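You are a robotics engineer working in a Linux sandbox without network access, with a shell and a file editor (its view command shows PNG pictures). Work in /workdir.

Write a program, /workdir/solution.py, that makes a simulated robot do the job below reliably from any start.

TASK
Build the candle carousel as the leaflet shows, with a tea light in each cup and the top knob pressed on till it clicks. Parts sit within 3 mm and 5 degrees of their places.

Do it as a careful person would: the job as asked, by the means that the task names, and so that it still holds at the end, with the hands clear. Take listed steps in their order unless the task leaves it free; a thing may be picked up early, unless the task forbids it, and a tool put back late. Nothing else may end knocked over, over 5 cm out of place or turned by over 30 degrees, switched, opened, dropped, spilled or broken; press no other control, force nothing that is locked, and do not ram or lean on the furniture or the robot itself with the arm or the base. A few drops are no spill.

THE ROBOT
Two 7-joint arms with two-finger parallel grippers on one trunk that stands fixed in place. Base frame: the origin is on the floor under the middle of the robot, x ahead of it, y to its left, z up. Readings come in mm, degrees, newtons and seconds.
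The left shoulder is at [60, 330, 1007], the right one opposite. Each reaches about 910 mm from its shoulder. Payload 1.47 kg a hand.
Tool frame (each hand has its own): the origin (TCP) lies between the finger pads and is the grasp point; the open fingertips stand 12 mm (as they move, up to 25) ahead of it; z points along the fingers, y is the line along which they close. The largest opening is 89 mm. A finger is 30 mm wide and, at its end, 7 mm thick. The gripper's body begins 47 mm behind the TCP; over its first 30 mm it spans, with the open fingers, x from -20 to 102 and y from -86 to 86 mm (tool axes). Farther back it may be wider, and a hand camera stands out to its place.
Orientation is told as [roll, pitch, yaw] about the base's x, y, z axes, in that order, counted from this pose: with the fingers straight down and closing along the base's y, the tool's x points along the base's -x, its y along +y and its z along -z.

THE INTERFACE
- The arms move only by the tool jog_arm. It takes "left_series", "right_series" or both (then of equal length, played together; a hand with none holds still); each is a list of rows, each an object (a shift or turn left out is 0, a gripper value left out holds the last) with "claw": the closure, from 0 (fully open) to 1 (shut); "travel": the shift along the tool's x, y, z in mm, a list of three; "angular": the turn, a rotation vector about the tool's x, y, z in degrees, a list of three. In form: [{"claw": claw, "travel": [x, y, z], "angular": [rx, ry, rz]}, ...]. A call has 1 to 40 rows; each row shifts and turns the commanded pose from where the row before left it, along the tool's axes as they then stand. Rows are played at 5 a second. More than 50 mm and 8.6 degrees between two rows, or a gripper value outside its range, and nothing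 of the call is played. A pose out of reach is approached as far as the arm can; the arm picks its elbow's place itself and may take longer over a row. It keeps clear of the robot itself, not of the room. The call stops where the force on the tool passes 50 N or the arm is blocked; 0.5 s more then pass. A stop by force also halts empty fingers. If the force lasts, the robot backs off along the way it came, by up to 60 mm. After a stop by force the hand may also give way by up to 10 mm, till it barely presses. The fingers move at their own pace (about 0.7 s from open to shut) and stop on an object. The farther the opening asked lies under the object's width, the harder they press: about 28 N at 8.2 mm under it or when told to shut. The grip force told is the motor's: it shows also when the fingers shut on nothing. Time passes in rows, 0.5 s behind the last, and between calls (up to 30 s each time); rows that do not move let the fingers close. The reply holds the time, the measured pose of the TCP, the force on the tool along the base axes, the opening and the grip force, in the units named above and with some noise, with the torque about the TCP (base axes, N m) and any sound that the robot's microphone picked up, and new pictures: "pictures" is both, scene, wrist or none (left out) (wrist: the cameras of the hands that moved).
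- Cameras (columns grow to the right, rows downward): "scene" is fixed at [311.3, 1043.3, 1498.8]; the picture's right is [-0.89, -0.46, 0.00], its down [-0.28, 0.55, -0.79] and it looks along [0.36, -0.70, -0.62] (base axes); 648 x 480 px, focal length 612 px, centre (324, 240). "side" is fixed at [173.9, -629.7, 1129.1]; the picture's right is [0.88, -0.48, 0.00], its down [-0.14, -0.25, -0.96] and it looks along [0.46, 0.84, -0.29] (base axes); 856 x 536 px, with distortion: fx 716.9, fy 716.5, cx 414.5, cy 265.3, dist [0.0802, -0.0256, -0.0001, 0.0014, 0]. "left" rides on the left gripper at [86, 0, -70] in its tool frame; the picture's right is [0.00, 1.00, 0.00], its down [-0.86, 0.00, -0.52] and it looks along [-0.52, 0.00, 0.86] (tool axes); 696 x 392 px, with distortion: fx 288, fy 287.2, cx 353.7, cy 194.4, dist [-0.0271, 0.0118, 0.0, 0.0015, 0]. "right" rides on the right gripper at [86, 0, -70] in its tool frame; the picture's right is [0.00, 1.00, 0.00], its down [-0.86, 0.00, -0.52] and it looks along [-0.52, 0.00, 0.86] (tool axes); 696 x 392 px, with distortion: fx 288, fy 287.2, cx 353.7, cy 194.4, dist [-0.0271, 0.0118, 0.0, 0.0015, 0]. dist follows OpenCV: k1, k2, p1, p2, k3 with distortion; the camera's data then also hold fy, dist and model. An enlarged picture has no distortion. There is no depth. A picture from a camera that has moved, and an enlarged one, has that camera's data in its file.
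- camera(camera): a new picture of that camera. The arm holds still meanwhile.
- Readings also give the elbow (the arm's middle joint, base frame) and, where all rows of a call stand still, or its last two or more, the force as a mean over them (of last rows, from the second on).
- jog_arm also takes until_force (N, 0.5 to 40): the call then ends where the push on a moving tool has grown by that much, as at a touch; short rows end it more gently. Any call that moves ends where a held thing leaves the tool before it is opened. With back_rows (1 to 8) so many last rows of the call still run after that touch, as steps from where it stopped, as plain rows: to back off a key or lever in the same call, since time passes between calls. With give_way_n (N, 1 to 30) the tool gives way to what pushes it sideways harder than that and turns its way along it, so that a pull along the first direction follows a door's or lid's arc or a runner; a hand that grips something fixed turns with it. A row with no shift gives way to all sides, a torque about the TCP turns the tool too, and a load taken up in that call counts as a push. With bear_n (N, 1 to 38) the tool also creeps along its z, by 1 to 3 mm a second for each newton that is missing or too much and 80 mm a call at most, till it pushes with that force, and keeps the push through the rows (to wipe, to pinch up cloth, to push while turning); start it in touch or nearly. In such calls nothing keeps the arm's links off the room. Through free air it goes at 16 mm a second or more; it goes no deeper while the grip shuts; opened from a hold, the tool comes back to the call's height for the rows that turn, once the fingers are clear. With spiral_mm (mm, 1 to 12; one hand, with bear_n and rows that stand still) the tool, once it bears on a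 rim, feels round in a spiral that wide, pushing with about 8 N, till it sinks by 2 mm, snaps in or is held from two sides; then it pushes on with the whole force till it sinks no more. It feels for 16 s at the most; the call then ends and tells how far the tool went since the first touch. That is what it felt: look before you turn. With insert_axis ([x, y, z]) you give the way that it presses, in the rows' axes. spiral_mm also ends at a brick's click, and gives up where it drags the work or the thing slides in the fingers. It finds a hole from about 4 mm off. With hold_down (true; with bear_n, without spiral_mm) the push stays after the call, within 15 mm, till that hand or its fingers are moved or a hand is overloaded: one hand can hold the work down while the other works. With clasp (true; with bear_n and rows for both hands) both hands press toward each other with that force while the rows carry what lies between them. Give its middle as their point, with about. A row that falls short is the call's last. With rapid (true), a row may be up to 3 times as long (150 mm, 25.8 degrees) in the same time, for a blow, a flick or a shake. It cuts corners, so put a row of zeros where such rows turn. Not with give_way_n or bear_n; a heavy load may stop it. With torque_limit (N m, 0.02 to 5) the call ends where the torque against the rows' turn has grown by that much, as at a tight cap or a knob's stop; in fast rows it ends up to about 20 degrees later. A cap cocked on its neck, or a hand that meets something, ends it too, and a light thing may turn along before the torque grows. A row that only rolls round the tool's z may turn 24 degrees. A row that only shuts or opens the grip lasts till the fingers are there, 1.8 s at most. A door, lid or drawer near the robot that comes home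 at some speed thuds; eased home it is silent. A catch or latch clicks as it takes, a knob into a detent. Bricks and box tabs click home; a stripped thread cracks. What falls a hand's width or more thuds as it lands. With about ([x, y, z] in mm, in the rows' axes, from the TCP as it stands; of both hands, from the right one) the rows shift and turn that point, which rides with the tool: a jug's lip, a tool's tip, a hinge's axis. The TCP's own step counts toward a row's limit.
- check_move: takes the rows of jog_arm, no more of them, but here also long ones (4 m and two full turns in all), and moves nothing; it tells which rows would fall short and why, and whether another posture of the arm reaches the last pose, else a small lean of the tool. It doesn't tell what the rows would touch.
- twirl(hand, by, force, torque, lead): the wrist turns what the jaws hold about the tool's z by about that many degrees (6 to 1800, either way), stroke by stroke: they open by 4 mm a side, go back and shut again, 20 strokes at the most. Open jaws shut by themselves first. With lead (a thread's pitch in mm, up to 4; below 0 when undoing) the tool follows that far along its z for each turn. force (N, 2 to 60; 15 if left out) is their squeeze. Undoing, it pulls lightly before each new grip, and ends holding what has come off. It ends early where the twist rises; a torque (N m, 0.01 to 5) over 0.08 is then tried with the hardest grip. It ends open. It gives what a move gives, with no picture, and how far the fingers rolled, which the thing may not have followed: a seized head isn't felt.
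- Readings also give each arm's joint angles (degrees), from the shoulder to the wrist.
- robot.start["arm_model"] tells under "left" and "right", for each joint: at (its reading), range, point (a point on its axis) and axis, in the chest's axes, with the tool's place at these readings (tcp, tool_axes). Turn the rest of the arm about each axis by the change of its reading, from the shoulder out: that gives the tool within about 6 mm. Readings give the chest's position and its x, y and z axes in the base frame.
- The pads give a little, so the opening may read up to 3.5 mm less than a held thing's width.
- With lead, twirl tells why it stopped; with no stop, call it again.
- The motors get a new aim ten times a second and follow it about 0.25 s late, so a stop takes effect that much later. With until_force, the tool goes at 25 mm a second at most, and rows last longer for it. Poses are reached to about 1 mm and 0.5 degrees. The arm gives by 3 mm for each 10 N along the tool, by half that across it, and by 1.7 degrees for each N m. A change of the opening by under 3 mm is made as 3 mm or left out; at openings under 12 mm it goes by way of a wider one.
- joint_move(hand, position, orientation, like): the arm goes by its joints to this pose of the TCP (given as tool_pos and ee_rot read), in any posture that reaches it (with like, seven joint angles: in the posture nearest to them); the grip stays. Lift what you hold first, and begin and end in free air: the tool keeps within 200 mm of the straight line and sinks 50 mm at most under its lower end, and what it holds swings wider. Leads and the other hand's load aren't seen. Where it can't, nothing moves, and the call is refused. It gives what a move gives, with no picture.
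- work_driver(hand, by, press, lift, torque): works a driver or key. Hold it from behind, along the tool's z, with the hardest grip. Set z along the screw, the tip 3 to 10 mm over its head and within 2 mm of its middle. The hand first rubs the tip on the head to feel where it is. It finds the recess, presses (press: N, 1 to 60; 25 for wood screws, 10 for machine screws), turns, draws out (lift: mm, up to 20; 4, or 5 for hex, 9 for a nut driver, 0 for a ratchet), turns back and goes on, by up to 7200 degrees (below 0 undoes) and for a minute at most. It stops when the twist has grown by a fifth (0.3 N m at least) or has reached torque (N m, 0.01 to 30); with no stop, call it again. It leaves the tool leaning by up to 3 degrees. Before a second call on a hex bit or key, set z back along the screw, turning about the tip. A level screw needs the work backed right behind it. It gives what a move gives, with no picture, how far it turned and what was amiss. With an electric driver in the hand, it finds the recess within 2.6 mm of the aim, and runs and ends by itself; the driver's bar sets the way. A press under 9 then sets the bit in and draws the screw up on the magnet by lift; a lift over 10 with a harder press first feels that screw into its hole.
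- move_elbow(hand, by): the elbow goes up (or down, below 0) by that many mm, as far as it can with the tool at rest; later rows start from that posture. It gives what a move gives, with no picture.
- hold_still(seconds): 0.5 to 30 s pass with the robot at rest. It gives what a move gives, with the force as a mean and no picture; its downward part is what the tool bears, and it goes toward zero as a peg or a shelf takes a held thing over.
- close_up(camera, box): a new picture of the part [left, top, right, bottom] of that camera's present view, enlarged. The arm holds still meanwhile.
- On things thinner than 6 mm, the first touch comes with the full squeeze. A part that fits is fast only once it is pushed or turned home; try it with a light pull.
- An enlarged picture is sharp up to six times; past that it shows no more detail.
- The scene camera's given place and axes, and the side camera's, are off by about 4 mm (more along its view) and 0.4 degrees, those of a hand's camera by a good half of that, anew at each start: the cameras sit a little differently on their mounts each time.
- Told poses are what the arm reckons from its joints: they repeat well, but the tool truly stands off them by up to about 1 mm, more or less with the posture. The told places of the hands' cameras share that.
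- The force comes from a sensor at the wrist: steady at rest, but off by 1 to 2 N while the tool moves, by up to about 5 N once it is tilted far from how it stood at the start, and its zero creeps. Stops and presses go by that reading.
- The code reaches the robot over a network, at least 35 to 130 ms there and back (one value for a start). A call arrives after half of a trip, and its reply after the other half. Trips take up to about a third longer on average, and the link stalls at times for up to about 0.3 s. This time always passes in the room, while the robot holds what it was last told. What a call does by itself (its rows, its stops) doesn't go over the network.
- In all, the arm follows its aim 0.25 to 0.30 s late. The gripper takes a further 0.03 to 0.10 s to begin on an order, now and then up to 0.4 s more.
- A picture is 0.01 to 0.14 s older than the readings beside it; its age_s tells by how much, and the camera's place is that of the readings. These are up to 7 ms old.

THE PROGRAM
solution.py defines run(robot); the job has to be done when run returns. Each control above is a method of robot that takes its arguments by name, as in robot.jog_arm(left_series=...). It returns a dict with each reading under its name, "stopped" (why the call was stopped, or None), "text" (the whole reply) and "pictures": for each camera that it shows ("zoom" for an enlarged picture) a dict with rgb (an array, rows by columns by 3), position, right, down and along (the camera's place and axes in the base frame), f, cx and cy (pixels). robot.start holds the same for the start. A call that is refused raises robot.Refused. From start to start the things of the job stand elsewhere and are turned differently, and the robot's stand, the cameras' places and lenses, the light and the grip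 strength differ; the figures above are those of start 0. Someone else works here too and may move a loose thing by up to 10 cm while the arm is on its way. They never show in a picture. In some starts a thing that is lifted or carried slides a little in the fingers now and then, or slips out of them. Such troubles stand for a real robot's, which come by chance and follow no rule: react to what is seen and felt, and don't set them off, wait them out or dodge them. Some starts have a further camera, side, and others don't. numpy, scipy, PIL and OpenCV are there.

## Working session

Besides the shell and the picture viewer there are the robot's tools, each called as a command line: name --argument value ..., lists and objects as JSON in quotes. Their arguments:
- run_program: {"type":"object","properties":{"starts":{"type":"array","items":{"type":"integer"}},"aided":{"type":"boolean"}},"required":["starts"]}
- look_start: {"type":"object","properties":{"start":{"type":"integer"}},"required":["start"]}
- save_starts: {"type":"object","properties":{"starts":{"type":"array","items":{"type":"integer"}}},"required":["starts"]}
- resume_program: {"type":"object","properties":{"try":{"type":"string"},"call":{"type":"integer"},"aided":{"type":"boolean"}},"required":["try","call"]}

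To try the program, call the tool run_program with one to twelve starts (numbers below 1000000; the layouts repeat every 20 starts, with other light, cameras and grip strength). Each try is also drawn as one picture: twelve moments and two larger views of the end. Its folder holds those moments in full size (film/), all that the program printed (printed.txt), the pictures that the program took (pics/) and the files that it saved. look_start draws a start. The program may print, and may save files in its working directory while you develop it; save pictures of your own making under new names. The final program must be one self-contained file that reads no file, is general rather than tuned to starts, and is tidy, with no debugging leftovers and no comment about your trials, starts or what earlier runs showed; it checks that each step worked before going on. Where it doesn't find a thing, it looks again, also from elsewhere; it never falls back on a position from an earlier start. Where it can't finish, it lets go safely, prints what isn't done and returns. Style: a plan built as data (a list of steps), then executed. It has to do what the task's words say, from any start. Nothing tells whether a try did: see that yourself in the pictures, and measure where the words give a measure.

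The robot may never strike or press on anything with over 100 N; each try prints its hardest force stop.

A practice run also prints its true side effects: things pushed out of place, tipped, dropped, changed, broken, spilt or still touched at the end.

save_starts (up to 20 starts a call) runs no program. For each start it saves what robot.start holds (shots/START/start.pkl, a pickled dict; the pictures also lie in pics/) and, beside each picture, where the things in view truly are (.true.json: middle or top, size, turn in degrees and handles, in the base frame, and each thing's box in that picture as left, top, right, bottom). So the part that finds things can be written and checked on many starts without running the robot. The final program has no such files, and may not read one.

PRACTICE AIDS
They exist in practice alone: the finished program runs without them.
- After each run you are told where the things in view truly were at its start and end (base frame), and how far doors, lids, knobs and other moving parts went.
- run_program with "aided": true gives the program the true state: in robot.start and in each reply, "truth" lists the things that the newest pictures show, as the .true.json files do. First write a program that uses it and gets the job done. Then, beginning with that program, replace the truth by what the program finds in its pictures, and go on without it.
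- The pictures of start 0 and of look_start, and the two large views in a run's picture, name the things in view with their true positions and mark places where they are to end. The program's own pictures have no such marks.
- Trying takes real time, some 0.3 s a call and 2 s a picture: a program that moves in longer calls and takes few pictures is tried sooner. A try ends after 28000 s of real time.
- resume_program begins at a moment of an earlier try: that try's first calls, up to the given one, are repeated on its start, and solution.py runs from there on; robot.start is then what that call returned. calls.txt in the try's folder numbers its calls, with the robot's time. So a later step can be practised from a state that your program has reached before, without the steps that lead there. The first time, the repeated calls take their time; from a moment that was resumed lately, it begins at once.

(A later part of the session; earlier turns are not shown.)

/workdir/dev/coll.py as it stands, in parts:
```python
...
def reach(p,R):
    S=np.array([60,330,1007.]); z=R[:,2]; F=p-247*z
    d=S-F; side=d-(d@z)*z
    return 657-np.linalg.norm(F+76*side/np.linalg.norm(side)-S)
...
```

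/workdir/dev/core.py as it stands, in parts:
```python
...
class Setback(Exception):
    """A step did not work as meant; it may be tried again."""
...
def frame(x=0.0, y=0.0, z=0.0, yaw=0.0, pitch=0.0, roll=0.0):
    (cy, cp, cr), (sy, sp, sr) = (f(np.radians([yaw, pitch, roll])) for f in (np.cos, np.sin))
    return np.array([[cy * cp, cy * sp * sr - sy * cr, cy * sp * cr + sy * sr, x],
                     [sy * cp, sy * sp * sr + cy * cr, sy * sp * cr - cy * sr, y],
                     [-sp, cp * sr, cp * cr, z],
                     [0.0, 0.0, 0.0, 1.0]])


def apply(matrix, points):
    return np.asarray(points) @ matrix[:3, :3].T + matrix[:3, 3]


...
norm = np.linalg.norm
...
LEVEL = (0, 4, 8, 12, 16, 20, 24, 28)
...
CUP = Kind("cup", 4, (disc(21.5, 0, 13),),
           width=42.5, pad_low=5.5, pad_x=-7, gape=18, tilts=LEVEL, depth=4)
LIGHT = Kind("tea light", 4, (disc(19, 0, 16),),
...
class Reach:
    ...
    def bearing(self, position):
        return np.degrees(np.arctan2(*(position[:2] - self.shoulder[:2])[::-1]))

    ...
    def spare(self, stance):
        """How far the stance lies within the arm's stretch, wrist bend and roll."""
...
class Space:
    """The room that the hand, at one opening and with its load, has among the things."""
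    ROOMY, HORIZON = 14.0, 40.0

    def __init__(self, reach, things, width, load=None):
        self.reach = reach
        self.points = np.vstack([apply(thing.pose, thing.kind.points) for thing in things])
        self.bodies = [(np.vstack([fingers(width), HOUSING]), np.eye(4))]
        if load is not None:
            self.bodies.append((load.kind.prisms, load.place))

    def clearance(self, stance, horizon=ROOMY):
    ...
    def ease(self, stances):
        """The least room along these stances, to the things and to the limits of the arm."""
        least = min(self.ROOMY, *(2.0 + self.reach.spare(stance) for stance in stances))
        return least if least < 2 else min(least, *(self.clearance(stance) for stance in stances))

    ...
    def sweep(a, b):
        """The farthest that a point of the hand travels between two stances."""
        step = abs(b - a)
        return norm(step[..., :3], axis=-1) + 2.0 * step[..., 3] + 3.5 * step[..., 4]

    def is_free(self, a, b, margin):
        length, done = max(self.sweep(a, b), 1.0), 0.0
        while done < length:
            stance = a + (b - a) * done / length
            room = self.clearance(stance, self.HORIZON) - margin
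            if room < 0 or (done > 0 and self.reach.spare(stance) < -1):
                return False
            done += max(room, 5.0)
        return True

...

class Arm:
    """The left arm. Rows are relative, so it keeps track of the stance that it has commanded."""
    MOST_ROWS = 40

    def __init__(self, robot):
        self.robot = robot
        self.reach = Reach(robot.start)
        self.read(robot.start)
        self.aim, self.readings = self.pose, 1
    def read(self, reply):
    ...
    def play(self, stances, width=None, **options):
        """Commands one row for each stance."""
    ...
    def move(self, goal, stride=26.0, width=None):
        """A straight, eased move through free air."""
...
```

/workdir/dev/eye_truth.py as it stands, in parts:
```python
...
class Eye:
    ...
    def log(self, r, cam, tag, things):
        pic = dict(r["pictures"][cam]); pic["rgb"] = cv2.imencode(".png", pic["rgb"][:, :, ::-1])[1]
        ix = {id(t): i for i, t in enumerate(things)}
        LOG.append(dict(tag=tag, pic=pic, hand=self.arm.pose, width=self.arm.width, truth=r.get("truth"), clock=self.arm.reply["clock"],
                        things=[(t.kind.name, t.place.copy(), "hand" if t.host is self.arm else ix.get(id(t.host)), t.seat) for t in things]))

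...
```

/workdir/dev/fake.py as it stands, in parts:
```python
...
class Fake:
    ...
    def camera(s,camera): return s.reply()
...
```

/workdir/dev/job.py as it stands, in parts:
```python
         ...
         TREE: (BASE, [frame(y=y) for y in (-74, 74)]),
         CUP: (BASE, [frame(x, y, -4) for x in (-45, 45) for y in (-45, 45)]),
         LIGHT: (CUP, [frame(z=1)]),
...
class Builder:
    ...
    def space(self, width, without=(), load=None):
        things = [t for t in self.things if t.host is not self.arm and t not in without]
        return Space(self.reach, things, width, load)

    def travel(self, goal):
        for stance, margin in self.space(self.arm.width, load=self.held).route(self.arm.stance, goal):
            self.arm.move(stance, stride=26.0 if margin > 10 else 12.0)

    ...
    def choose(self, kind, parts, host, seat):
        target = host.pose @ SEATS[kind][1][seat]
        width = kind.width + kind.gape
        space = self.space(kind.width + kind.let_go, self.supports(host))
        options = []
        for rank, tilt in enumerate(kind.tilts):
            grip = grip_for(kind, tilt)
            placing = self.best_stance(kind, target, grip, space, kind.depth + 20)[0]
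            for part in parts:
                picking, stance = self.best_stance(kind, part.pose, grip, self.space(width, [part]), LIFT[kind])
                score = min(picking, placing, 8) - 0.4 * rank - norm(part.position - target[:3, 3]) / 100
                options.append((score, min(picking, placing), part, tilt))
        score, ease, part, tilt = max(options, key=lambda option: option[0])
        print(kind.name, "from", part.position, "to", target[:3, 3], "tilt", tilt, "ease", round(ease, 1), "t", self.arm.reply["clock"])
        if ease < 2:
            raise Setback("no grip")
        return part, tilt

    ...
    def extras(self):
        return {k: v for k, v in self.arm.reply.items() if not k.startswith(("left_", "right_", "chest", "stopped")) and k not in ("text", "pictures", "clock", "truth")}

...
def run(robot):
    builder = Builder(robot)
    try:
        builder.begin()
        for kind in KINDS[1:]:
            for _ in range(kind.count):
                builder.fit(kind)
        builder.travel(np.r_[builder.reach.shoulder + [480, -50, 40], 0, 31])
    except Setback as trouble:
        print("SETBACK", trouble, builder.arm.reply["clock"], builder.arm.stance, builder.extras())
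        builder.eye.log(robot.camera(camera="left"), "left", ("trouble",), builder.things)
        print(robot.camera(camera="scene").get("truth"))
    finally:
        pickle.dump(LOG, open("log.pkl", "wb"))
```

```bash
cd /workdir && python3 - <<'E'
s=open('dev/core.py').read()
a=s.index('    def is_free(self'); b=s.index('class Arm:')
s=s[:a]+'''    def narrowest(self, a, b, floor):
        """The least clearance on the straight way between two stances; 0 if under the floor."""
        length, done, least = max(self.sweep(a, b), 1.0), 0.0, self.ROOMY
        if any(self.reach.spare(a + (b - a) * share) < -1 for share in (0.2, 0.4, 0.6, 0.8)):
            return 0.0
        while done < length:
            room = self.clearance(a + (b - a) * done / length, self.HORIZON)
            least = min(least, room)
            if least < floor:
                return 0.0
            done += max(room - least, 6.0)
        return least

    def route(self, start, goal):
        """Legs (stance, clearance) of a short, roomy way, by places round its two ends."""
        offsets = np.array(list(itertools.product((0, -60, -130), (0, -80, 80),
                                                  (0, 35, 70, 130, 200), (0,), (0, 16))))[1:]
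        chance = np.random.default_rng(0)
        for _ in range(4):
            nodes = [start, goal]
            for end, offset in itertools.product((start, goal), offsets):
                node = end + np.r_[apply(frame(yaw=self.reach.bearing(end)), offset[:3]), offset[3:]]
                if node[4] <= 36 and self.ease([node]) >= self.NARROW + 3:
                    nodes.append(node)
            legs = self.search(np.array(nodes))
            if legs:
                return legs
            offsets = chance.uniform((-140, -140, 0, -30, -6), (40, 140, 200, 30, 20), (200, 5))
        raise Setback("no free way for the hand")

    def search(self, nodes):
        """The cheapest way from node 0 to node 1. Legs are checked only as they come into play."""
        rooms = np.array([self.clearance(node) for node in nodes])
        room = np.minimum(rooms[:, None], rooms)
        floor = np.clip(room - 1, 0.1, self.NARROW)
        length = self.sweep(nodes[:, None], nodes[None])
        checked = set()
        while len(checked) < 600:
            cost = np.where(room > 0, 80 + length * (1 + (self.ROOMY - room) ** 2 / 30), np.inf)
            total, onward = dijkstra(cost, indices=1, return_predecessors=True)
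            if np.isinf(total[0]):
                break
            way = [0]
            while way[-1] != 1:
                way.append(onward[way[-1]])
            legs = list(zip(way, way[1:]))
            unchecked = [leg for leg in legs if leg not in checked]
            if not unchecked:
                return [(nodes[j], room[i, j]) for i, j in legs]
            for i, j in unchecked:
                ends = nodes[sorted((i, j), key=lambda node: rooms[node])]
                room[i, j] = room[j, i] = self.narrowest(*ends, floor[i, j])
                checked.add((i, j))
        return None


'''+s[b:]
s=s.replace("ROOMY, HORIZON = 14.0, 40.0","NARROW, ROOMY, HORIZON = 4.0, 14.0, 40.0")
open('dev/core.py','w').write(s)
s=open('dev/job.py').read()
s=s.replace('''        for stance, margin in self.space(self.arm.width, load=self.held).route(self.arm.stance, goal):
            self.arm.move(stance, stride=26.0 if margin > 10 else 12.0)''','''        t0 = time.time()
        legs = self.space(self.arm.width, load=self.held).route(self.arm.stance, goal)
        print("    route", [round(room, 1) for _, room in legs], round(time.time() - t0, 1))
        for stance, room in legs:
            self.arm.move(stance, stride=max(8.0, 1.85 * room))''')
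s=s.replace("frame(x, y, -4)","frame(x, y, -5)").replace('if not k.startswith(("left_", "right_", "chest", "stopped"))','if not k.startswith(("left_", "right_", "chest", "stopped", "left joints"))')
s=s.replace('''        print(robot.camera(camera="scene").get("truth"))\n''','')
open('dev/job.py','w').write(s)
s=open('dev/core.py').read()
s=s.replace("pad_low=5.5, pad_x=-7, gape=18, tilts=LEVEL, depth=4","pad_low=6, pad_x=-7, gape=18, tilts=LEVEL, depth=5")
open('dev/core.py','w').write(s)
E
cat dev/core.py dev/eye_truth.py dev/job.py > solution.py; cd /tmp && python3 /workdir/dev/fake.py | grep  "from\|SET\|cpu\|route" | sed 's/np.float64//g' | paste - - - | cut -c1-200
```

```text
post from [795.  95. 740.] to [725. 250. 744.] tilt 26 ease 14.0 t 3.2	    route [(14.0)] 0.1	    route [(10.1)] 0.1
tree from [795.  17. 738.] to [725. 176. 744.] tilt 28 ease 13.6 t 25.6	    route [(14.0), (14.0)] 0.1	    route [(11.2)] 0.2
tree from [795. -47. 738.] to [725. 324. 744.] tilt 28 ease 10.0 t 46.6	    route [(13.2), (14.0)] 0.2	    route [(14.0), (11.2)] 1.0
cup from [705. 100. 726.] to [770. 205. 739.] tilt 12 ease 7.6 t 71.8	    route [(14.0), (14.0)] 0.7	    route [(14.0), (14.0), (8.8)] 4.0
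cup from [705.  25. 726.] to [770. 295. 739.] tilt 0 ease 7.6 t 96.8	    route [(8.8), (14.0)] 1.0	    route [(14.0), (13.3), (8.4)] 3.4
cup from [705. -50. 726.] to [680. 205. 739.] tilt 8 ease 9.3 t 123.8	    route [(8.4), (14.0), (12.5)] 1.4	    route [(14.0), (13.3)] 0.4
cup from [ 705. -125.  726.] to [680. 295. 739.] tilt 20 ease 9.9 t 146.8	    route [(13.3), (14.0)] 0.2	    route [(14.0), (13.5)] 0.8
tea light from [615. 100. 726.] to [770. 205. 740.] tilt 16 ease 7.7 t 169.0	    route [(13.6), (14.0)] 0.5	    route [(14.0), (12.1)] 2.3
tea light from [615.  25. 726.] to [770. 295. 740.] tilt 0 ease 7.6 t 193.0	    route [(11.5), (14.0)] 1.2	    route [(14.0), (14.0), (10.3), (8.4)] 4.9
tea light from [615. -50. 726.] to [680. 205. 740.] tilt 0 ease 8.5 t 220.4	    route [(8.0), (12.9), (14.0)] 3.0	    route [(11.4)] 0.4
tea light from [ 615. -125.  726.] to [680. 295. 740.] tilt 0 ease 7.6 t 244.2	    route [(11.3), (14.0)] 0.2	    route [(14.0), (14.0), (10.8)] 1.6
hub from [695. 605. 738.] to [725. 250. 899.] tilt 16 ease 14.0 t 267.8	    route [(11.1), (14.0)] 0.3	    route [(14.0)] 0.3
blade from [709.5 395.  738.6] to [725. 220. 913.] tilt 0 ease 8.4 t 291.6	    route [(14.0), (13.7)] 0.4	    route [(14.0), (14.0)] 0.6
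blade from [709.5 463.  738.6] to [725. 280. 913.] tilt 0 ease 14.0 t 315.8	    route [(14.0), (14.0)] 0.3	    route [(14.0)] 0.3
blade from [579.5 395.  738.6] to [751. 235. 913.] tilt 4 ease 4.4 t 339.6	    route [(14.0), (14.0)] 0.2	    route [(14.0), (14.0)] 1.1
blade from [579.5 463.  738.6] to [699. 265. 913.] tilt 0 ease 4.4 t 363.8	    route [(14.0), (14.0)] 0.3	    route [(12.7)] 0.3
blade from [709.5 531.  738.6] to [699. 235. 913.] tilt 0 ease 4.4 t 388.6	    route [(14.0), (14.0)] 0.9	    route [(14.0), (14.0)] 1.0
blade from [579.5 531.  738.6] to [751. 265. 913.] tilt 4 ease 4.4 t 419.4	    route [(14.0), (14.0)] 0.6	    route [(14.0), (14.0)] 0.7
knob from [589. 250. 726.] to [725. 250. 913.] tilt 0 ease 1.5 t 446.0	SETBACK no grip 446.0 [749.3 264.  970.   30.    7. ] {}	cpu 73.84724617004395
```

```bash
cd /workdir && sed -i 's/if ease < 2:/if ease < 1:/' dev/job.py && cat dev/core.py dev/eye_truth.py dev/job.py > solution.py
```

```text
(no output)
```

run_program --starts '[1,2]' --aided true

```text
start 1: the program ran to its end; ended at 410 s after 276 calls; force stops 0; side effects: cc blade3 is still touched; picture: runs/012_start1/film.png
truly, at the start (base frame, mm): carousel post middle [795.0, 95.0, 823.0], turned -90.0 degrees; wooden tree middle [795.0, 17.0, 760.0], turned -90.0 degrees; wooden tree middle [795.0, -47.0, 760.0], turned -90.0 degrees; candle cup middle [705.0, 100.0, 732.0], turned -90.0 degrees; tea light middle [615.0, 100.0, 734.0], turned -90.0 degrees; candle cup middle [705.0, 25.0, 732.0], turned -90.0 degrees; tea light middle [615.0, 25.0, 734.0], turned -90.0 degrees; candle cup middle [705.0, -50.0, 732.0], turned -90.0 degrees; tea light middle [615.0, -50.0, 734.0], turned -90.0 degrees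; candle cup middle [705.0, -125.0, 732.0], turned -90.0 degrees; tea light middle [615.0, -125.0, 734.0], turned -90.0 degrees; fan hub middle [695.0, 605.0, 745.0], turned -90.0 degrees; fan blade middle [618.0, 395.0, 742.0], turned 0.0 degrees; fan blade middle [618.0, 463.0, 742.0], turned 0.0 degrees; fan blade middle [618.0, 531.0, 742.0], turned 0.0 degrees; fan blade middle [748.0, 395.0, 742.0], turned 0.0 degrees
truly, at the end (base frame, mm): carousel post middle [725.0, 250.0, 827.0], turned -85.0 degrees; wooden tree middle [725.0, 177.0, 766.0], turned -52.0 degrees; wooden tree middle [724.0, 325.0, 766.0], turned -95.0 degrees; candle cup middle [770.0, 206.0, 745.0], turned 31.0 degrees; tea light middle [771.0, 206.0, 748.0], turned 7.0 degrees; candle cup middle [770.0, 296.0, 745.0], turned -55.0 degrees; tea light middle [771.0, 296.0, 748.0], turned -49.0 degrees; candle cup middle [680.0, 206.0, 745.0], turned -63.0 degrees; tea light middle [681.0, 206.0, 748.0], turned -39.0 degrees; candle cup middle [680.0, 296.0, 745.0], turned -54.0 degrees; tea light middle [681.0, 295.0, 748.0], turned -68.0 degrees; fan hub middle [725.0, 251.0, 906.0], turned -150.0 degrees; fan blade middle [618.0, 395.0, 742.0], turned 0.0 degrees; fan blade middle [618.0, 463.0, 742.0], turned 0.0 degrees; fan blade middle [618.0, 531.0, 742.0], turned 0.0 degrees; fan blade middle [748.0, 191.0, 962.0], turned -82.0 degrees
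[17. 44. -8. 85.  7. 52. 24.] [0.  0.4 0.1]
    lowered False gap 0.1 [0.7 0.1] [-0.5  0.4  1.9] {}
    seated tea light truth-mine [ 0.3  0.9 -0.1] yaw -39.0 16.8 tilt 0
    placed tea light truth-mine [1. 1. 0.] yaw -39.0 0.0 tilt 0
tea light from [ 615. -125.  726.] to [680. 295. 740.] tilt 0 ease 7.7 t 331.7
    route [np.float64(11.6)] 0.1
    hover tea light truth-mine [0. 0. 0.] yaw -90.0 0.0 tilt 0
    gripped 37.2 [0.3 0.6 0.2] [38. 70.  5. 41. -5. 69.  2.]
    gripped tea light truth-mine [1. 1. 0.] yaw -90.0 -39.4 tilt 0
    place [679.6 295.1 772.8 -15.2   0.1] 9.5
    route [np.float64(14.0), np.float64(14.0), np.float64(11.3)] 1.6
    held tea light truth-mine [ 0.4  0.2 -0.6] yaw -67.0 -15.7 tilt 0
    host cup truth-mine [ 0.   0.  -0.5] yaw -54.0 0.0 tilt 0
    entry error [ 1.1 -0.5  0.1] [  7.  41.  -4.  88.   4.  51. -14.] [0.5 0.4 0. ]
    lowered False gap 0.9 [ 0.8 -0.3] [-0.1  0.5  0.8] {}
    seated tea light truth-mine [0.2 0.3 0.1] yaw -66.0 -15.1 tilt 0
    placed tea light truth-mine [1. 0. 0.] yaw -68.0 0.0 tilt 0
hub from [695. 605. 738.] to [725. 250. 899.] tilt 16 ease 14.0 t 361.5
    route [np.float64(11.1), np.float64(14.0)] 0.3
    hover hub truth-mine [0. 0. 0.] yaw -90.0 30.0 tilt 0
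    gripped 80.8 [0.3 0.3 0.4] [-12.  50. -13.  87.  15.  30.  -2.]
    gripped hub truth-mine [0. 0. 0.] yaw -90.0 30.0 tilt 0
    place [722.3 251.  914.6 -30.   15.8] 14.0
    route [np.float64(14.0)] 0.3
    held hub truth-mine [-0.3  0.3  0.1] yaw -150.0 -30.2 tilt 0
    host post truth-mine [ 0.   0.  -0.5] yaw -85.0 0.0 tilt 0
    entry error [-0.1  0.7 -0.4] [  4.  29.   1.  86.   7.  50. -29.] [0.2 0.2 0. ]
    lowered False gap -0.2 [-0.2  0.1] [0.2 0.  0.9] {}
    seated hub truth-mine [0.2 0.9 0.2] yaw -150.0 -30.2 tilt 1
    placed hub truth-mine [0. 1. 0.] yaw -150.0 -30.0 tilt 0
blade from [709.5 395.  738.6] to [725. 220. 913.] tilt 0 ease 8.4 t 388.6
    route [np.float64(14.0), np.float64(13.8)] 0.4
    hover blade truth-mine [1.3 0.  1.4] yaw 0.0 0.0 tilt 3
    gripped 8.0 [ 0.4 -0.1  0.9] [ -1.  50.  -7.  77.   7.  54. -10.]
    gripped blade truth-mine [ 0.3 -0.   1.4] yaw 0.0 -0.0 tilt 3
    place [724.7 220.2 940.3 -90.1   2.8] 14.0
    route [np.float64(14.0), np.float64(14.0)] 0.6
SETBACK left hand out of reach, approached as far as the arm can 409.6 [742.3 228.9 983.9 -82.3   2.4] {'left hand out of reach, approached as far as the arm can': 'row 15 (row 15: the arm is stretched; short by 6.0 mm and 4.0 degrees)'}

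start 2: the program ran to its end; ended at 417 s after 277 calls; force stops 0; side effects: cc blade3 is still touched; picture: runs/012_start2/film.png
truly, at the start (base frame, mm): carousel post middle [795.0, 95.0, 823.0], turned -90.0 degrees; wooden tree middle [795.0, 17.0, 760.0], turned -90.0 degrees; wooden tree middle [795.0, -47.0, 760.0], turned -90.0 degrees; candle cup middle [705.0, 100.0, 732.0], turned -90.0 degrees; tea light middle [615.0, 100.0, 734.0], turned -90.0 degrees; candle cup middle [705.0, 25.0, 732.0], turned -90.0 degrees; tea light middle [615.0, 25.0, 734.0], turned -90.0 degrees; candle cup middle [705.0, -50.0, 732.0], turned -90.0 degrees; tea light middle [615.0, -50.0, 734.0], turned -90.0 degrees; candle cup middle [705.0, -125.0, 732.0], turned -90.0 degrees; tea light middle [615.0, -125.0, 734.0], turned -90.0 degrees; fan hub middle [695.0, 605.0, 745.0], turned -90.0 degrees; fan blade middle [618.0, 395.0, 742.0], turned 0.0 degrees; fan blade middle [618.0, 463.0, 742.0], turned 0.0 degrees; fan blade middle [618.0, 531.0, 742.0], turned 0.0 degrees; fan blade middle [748.0, 395.0, 742.0], turned 0.0 degrees
truly, at the end (base frame, mm): carousel post middle [725.0, 250.0, 827.0], turned -83.0 degrees; wooden tree middle [725.0, 176.0, 766.0], turned -52.0 degrees; wooden tree middle [725.0, 324.0, 766.0], turned -88.0 degrees; candle cup middle [770.0, 205.0, 745.0], turned 31.0 degrees; tea light middle [770.0, 205.0, 748.0], turned 7.0 degrees; candle cup middle [770.0, 295.0, 745.0], turned -56.0 degrees; tea light middle [770.0, 295.0, 748.0], turned -49.0 degrees; candle cup middle [680.0, 205.0, 745.0], turned -58.0 degrees; tea light middle [680.0, 205.0, 748.0], turned -40.0 degrees; candle cup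 middle [680.0, 295.0, 745.0], turned -38.0 degrees; tea light middle [681.0, 295.0, 748.0], turned -68.0 degrees; fan hub middle [725.0, 250.0, 906.0], turned -150.0 degrees; fan blade middle [618.0, 395.0, 742.0], turned 0.0 degrees; fan blade middle [618.0, 463.0, 742.0], turned 0.0 degrees; fan blade middle [618.0, 531.0, 742.0], turned 0.0 degrees; fan blade middle [748.0, 189.0, 962.0], turned -83.0 degrees
 44. -12.  85.  10.  52.  22.] [0.4 0.9 0.2]
    lowered False gap -0.4 [-0.1  0.1] [0.2 0.4 0.5] {}
    seated tea light truth-mine [0.1 0.  0.4] yaw -39.0 16.4 tilt 0
    placed tea light truth-mine [0. 0. 0.] yaw -40.0 0.0 tilt 0
tea light from [ 615. -125.  726.] to [680. 295. 740.] tilt 0 ease 8.0 t 335.9
    route [np.float64(11.8)] 0.2
    hover tea light truth-mine [0. 0. 0.] yaw -90.0 0.0 tilt 0
    gripped 37.2 [0.4 0.8 0.2] [39. 71.  2. 39. -2. 70.  1.]
    gripped tea light truth-mine [0. 0. 0.] yaw -90.0 -39.3 tilt 0
    place [680.1 295.2 773.2 -15.1  -0.2] 8.5
    route [np.float64(14.0), np.float64(14.0), np.float64(10.4)] 1.4
    held tea light truth-mine [ 0.1  0.6 -0.3] yaw -66.0 -15.4 tilt 0
    host cup truth-mine [ 0.   0.  -0.5] yaw -38.0 0.0 tilt 0
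    entry error [ 0.1  0.3 -0.7] [  9.  41.  -7.  88.   6.  51. -15.] [0.2 0.5 0.4]
    lowered False gap 0.3 [0.5 0.5] [-0.2  0.5  1.3] {}
    seated tea light truth-mine [ 0.4 -0.4 -0.3] yaw -66.0 -14.9 tilt 0
    placed tea light truth-mine [1. 0. 0.] yaw -68.0 0.0 tilt 0
hub from [695. 605. 738.] to [725. 250. 899.] tilt 16 ease 14.0 t 368.8
    route [np.float64(10.5), np.float64(14.0)] 0.3
    hover hub truth-mine [0. 0. 0.] yaw -90.0 30.0 tilt 0
    gripped 80.9 [1.1 0.6 1.3] [ -9.  50. -17.  87.  20.  30.  -5.]
    gripped hub truth-mine [-0.  0.  0.] yaw -90.0 30.0 tilt 0
    place [722.9 250.9 915.3 -30.4  16.1] 14.0
    route [np.float64(14.0)] 0.3
    held hub truth-mine [0.3 0.3 0.4] yaw -150.0 -30.1 tilt 1
    host post truth-mine [ 0.   0.  -0.5] yaw -83.0 0.0 tilt 0
    entry error [ 0.8 -0.4  0.3] [  5.  29.  -0.  86.   9.  50. -30.] [ 0.5  0.9 -0.4]
    lowered False gap -0.0 [0.8 0.1] [0.4 0.8 0.5] {}
    seated hub truth-mine [ 0.2 -0.1 -0. ] yaw -150.0 -30.1 tilt 1
    placed hub truth-mine [0. 0. 0.] yaw -150.0 -30.0 tilt 0
blade from [709.5 395.  738.6] to [725. 220. 913.] tilt 0 ease 8.4 t 396.5
    route [np.float64(14.0), np.float64(13.7)] 0.4
    hover blade truth-mine [0.3 0.  1.4] yaw 0.0 0.0 tilt 3
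    gripped 8.1 [-0.1  0.6  0.7] [  2.  50. -10.  77.  10.  54. -11.]
    gripped blade truth-mine [0.3 0.  1.4] yaw 0.0 -0.0 tilt 3
    place [725.  220.4 940.2 -90.    2.9] 14.0
    route [np.float64(14.0), np.float64(14.0)] 0.5
SETBACK left hand out of reach, approached as far as the arm can 417.1 [742.3 228.2 984.2 -82.6   2.7] {'left hand out of reach, approached as far as the arm can': 'row 15 (row 15: the arm is stretched; short by 6.0 mm and 4.0 degrees)'}
```

```bash
cd /workdir && grep -h "truth-mine" runs/012_start[12]/printed.txt | awk '{print}' | python3 -c "
import sys,re,numpy as np
for l in sys.stdin:
    v=np.array([float(x) for x in re.search(r'\[(.*?)\]',l).group(1).split()]); t=int(l.split()[-1])
    if np.linalg.norm(v)>2.1 or t>1: print(l.rstrip())
"; grep -h lowered runs/012_start[12]/printed.txt | cut -c1-70 | paste - - 
cat > dev/logs.py <<'E'
import pickle, cv2, numpy as np
def load(run):
    L=pickle.load(open(f'/workdir/runs/{run}/log.pkl','rb'))
    for e in L:
        if 'pic' in e and e['pic']['rgb'].ndim<3: e['pic']['rgb']=cv2.imdecode(e['pic']['rgb'],1)[:,:,::-1].copy()
    return L
def sheet(ims,out,cols=3,w=520,labels=None):
    ims=[cv2.resize(i,(w,int(i.shape[0]*w/i.shape[1])),interpolation=cv2.INTER_AREA) for i in ims]
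    H=max(i.shape[0] for i in ims); rows=(len(ims)+cols-1)//cols
    M=np.zeros((H*rows,w*cols,3),np.uint8)
    for k,i in enumerate(ims):
        i=i.copy()
        if labels: cv2.putText(i,str(labels[k]),(3,14),0,.45,(255,0,255),1)
        M[H*(k//cols):H*(k//cols)+i.shape[0],w*(k%cols):w*(k%cols+1)]=i
    cv2.imwrite(out,M[:,:,::-1])
E
python3 - <<'E'
import sys; sys.path.insert(0,'dev')
from logs import *
L=load('012_start1')
lab=lambda i,e:(i,e['tag'][0],e['things'][e['tag'][1]][0] if e['things'] else '')
sel=[0,1,2]+[4,5,6,7,8,9,10,11,12,13,14,15]
sheet([L[i]['pic']['rgb'] for i in sel],'/tmp/a.png',3,520,[lab(i,L[i]) for i in sel])
print(len(L),[ (i,L[i]['tag']) for i in range(len(L)) if L[i]['tag'][0]=='hover'])
E
```

```text
    gripped tree truth-mine [1.  1.  0.5] yaw -90.0 -23.1 tilt 2
    held tree truth-mine [-0.2  1.3 -0.3] yaw -52.0 14.8 tilt 2
    seated tree truth-mine [0.5 1.8 0.3] yaw -52.0 14.7 tilt 3
    held cup truth-mine [-0.8  2.  -0.4] yaw -56.0 9.2 tilt 0
    hover blade truth-mine [1.3 0.  1.4] yaw 0.0 0.0 tilt 3
    gripped blade truth-mine [ 0.3 -0.   1.4] yaw 0.0 -0.0 tilt 3
    gripped post truth-mine [2.  0.  1.5] yaw -94.0 -17.7 tilt 1
    held post truth-mine [ 1.6 -0.1  2. ] yaw -83.0 -7.0 tilt 1
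    hover blade truth-mine [0.3 0.  1.4] yaw 0.0 0.0 tilt 3
    gripped blade truth-mine [0.3 0.  1.4] yaw 0.0 -0.0 tilt 3
    lowered False gap -1.3 [-0.1 -0.2] [0.1 0.  0.5] {}	    lowered False gap 0.2 [-0.5  0.2] [-0.3  0.5  1.3] {}
    lowered False gap 0.0 [-0.2 -0.4] [-0.4  0.3  1.4] {}	    lowered False gap 0.2 [-0.5 -0.3] [-0.2 -0.2  3.3] {}
    lowered False gap -0.3 [ 0.2 -0.1] [-0.1  0.1  1.6] {}	    lowered False gap 0.0 [0.1 0.1] [-0.7  0.2  2.2] {}
    lowered False gap 1.1 [-0.7 -0.3] [-1.1  0.3  3.3] {}	    lowered False gap 0.6 [ 0.7 -0.2] [ 0.4 -0.1  0.7] {}
    lowered False gap 0.5 [0.4 0.3] [0.4 0.4 0. ] {}	    lowered False gap 0.1 [0.7 0.1] [-0.5  0.4  1.9] {}
    lowered False gap 0.9 [ 0.8 -0.3] [-0.1  0.5  0.8] {}	    lowered False gap -0.2 [-0.2  0.1] [0.2 0.  0.9] {}
    lowered False gap 0.5 [ 0.5 -0.2] [0.1 0.1 1.2] {}	    lowered True gap 9.0 [-0.2  0.3] [0.1 0.1 0. ] {}
    lowered True gap 5.0 [-0.2  0.5] [-0.1  0.5  0. ] {}	    lowered True gap 8.6 [ 0.3 -0.3] [0.1 0.5 0. ] {}
    lowered True gap 8.7 [ 0.6 -0.3] [-0.2  0.4  0.2] {}	    lowered False gap 0.0 [-0.1  0. ] [-0.4  0.5  0.9] {}
    lowered False gap -0.2 [ 0.2 -0. ] [0.3 0.5 1.8] {}	    lowered False gap -0.2 [ 0.3 -0.1] [-0.6  0.2  1.8] {}
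    lowered False gap 0.5 [ 0.5 -0.5] [-0.6  0.6  3.6] {}	    lowered False gap 0.6 [ 0.3 -0.5] [-0.1  0.7  2.2] {}
    lowered False gap 0.5 [ 0.3 -0.1] [0.2 0.8 0.9] {}	    lowered False gap -0.4 [-0.1  0.1] [0.2 0.4 0.5] {}
    lowered False gap 0.3 [0.5 0.5] [-0.2  0.5  1.3] {}	    lowered False gap -0.0 [0.8 0.1] [0.4 0.8 0.5] {}
79 [(4, ('hover', 1)), (10, ('hover', 2)), (16, ('hover', 3)), (22, ('hover', 6)), (28, ('hover', 7)), (34, ('hover', 8)), (40, ('hover', 9)), (46, ('hover', 10)), (52, ('hover', 11)), (58, ('hover', 12)), (64, ('hover', 13)), (70, ('hover', 4)), (76, ('hover', 17))]
```

View /tmp/a.png

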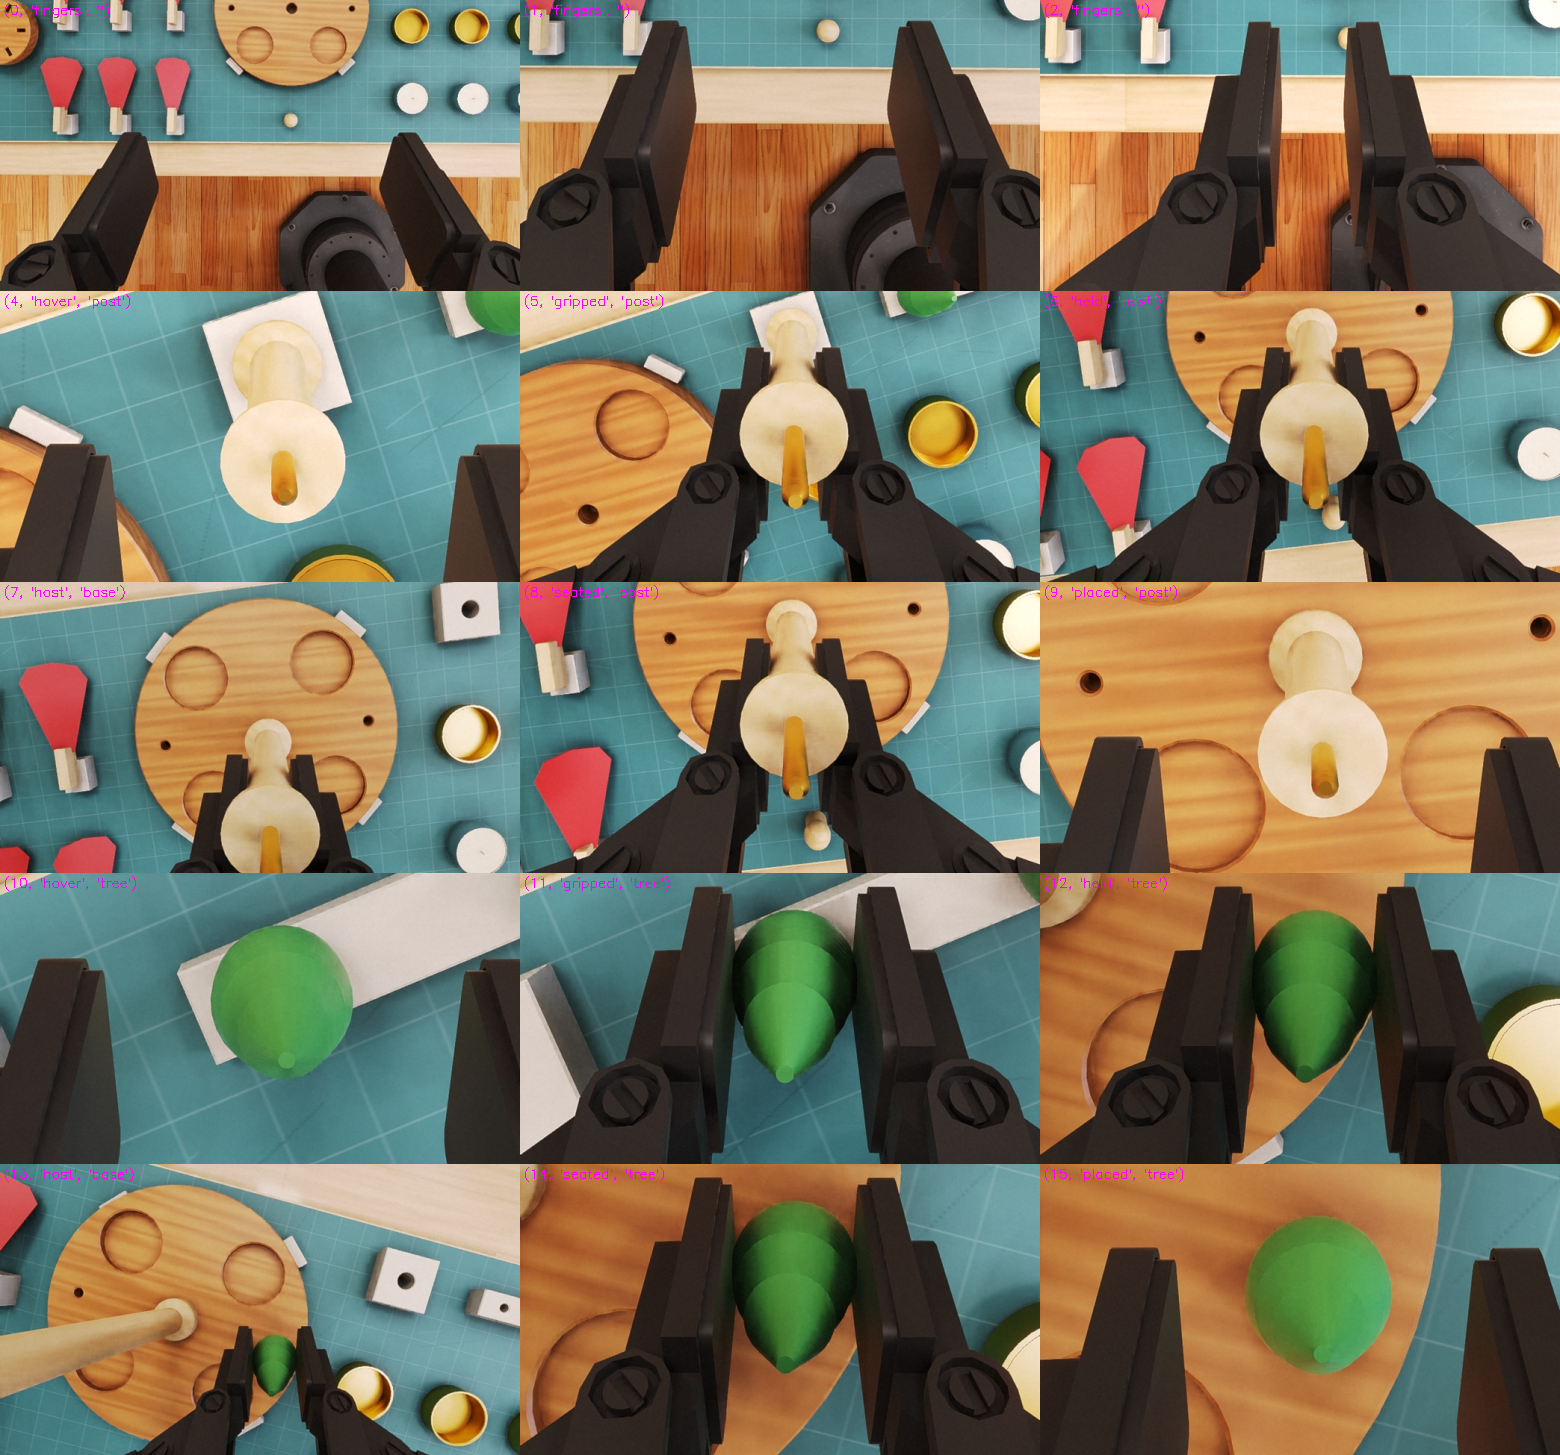

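```bash
cd /workdir && grep -A12 "^tree" runs/012_start2/printed.txt | grep -v route | cut -c1-120 | head -26; python3 - <<'E'
import sys; sys.path.insert(0,'dev')
from logs import *
L=load('012_start1')
lab=lambda i,e:(i,e['tag'][0],e['things'][e['tag'][1]][0] if e['things'] else '')
sel=[22,24,25,27,30,31,48,49,51,55,70,72,73,75,76,77]+[61,33]
sheet([L[i]['pic']['rgb'] for i in sel],'/tmp/a.png',3,500,[lab(i,L[i]) for i in sel])
E
```

```text
tree from [795.  17. 738.] to [725. 176. 744.] tilt 28 ease 13.6 t 36.9
    hover tree truth-mine [ 0.   0.  -0.5] yaw -90.0 0.0 tilt 0
    gripped 26.0 [ 0.2  0.3 -0.1] [21. 64.  4. 61. -6. 27.  3.]
    gripped tree truth-mine [ 0.  -1.   0.5] yaw -90.0 -23.1 tilt 1
    place [720.8 174.7 776.2  15.2  28. ] 13.6
    held tree truth-mine [ 0.2 -0.5  0. ] yaw -52.0 14.9 tilt 1
    host base no truth
    entry error [-0.4 -0.1  0.3] [ 34.  43. -22. 100.  -5.  16.  41.] [-0.5  0.5  0. ]
    lowered True gap 9.0 [-0.2  0.3] [0.1 0.1 0. ] {}
    lowered True gap 5.0 [-0.2  0.5] [-0.1  0.5  0. ] {}
    seated tree truth-mine [ 0.1 -0.4 -0.5] yaw -52.0 15.4 tilt 0
--
tree from [795. -47. 738.] to [725. 324. 744.] tilt 28 ease 10.3 t 63.9
    hover tree truth-mine [ 0.   0.  -0.5] yaw -90.0 0.0 tilt 0
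    gripped 25.5 [0.2 0.1 0.2] [26. 75.  3. 41. -4. 36.  2.]
    gripped tree truth-mine [0.  0.  1.5] yaw -90.0 -27.1 tilt 0
    place [721.3 326.8 775.8 -32.4  28.1] 13.6
    held tree truth-mine [0.6 0.5 1.1] yaw -95.0 -32.4 tilt 0
    host base no truth
    entry error [ 0.7 -0.6  0.6] [-20.  40.  21. 103.  13.  17. -51.] [ 0.1  0.6 -0.1]
    lowered True gap 8.6 [ 0.3 -0.3] [0.1 0.5 0. ] {}
    lowered True gap 8.7 [ 0.6 -0.3] [-0.2  0.4  0.2] {}
    seated tree truth-mine [0.3 0.2 1.8] yaw -95.0 -32.4 tilt 0
```

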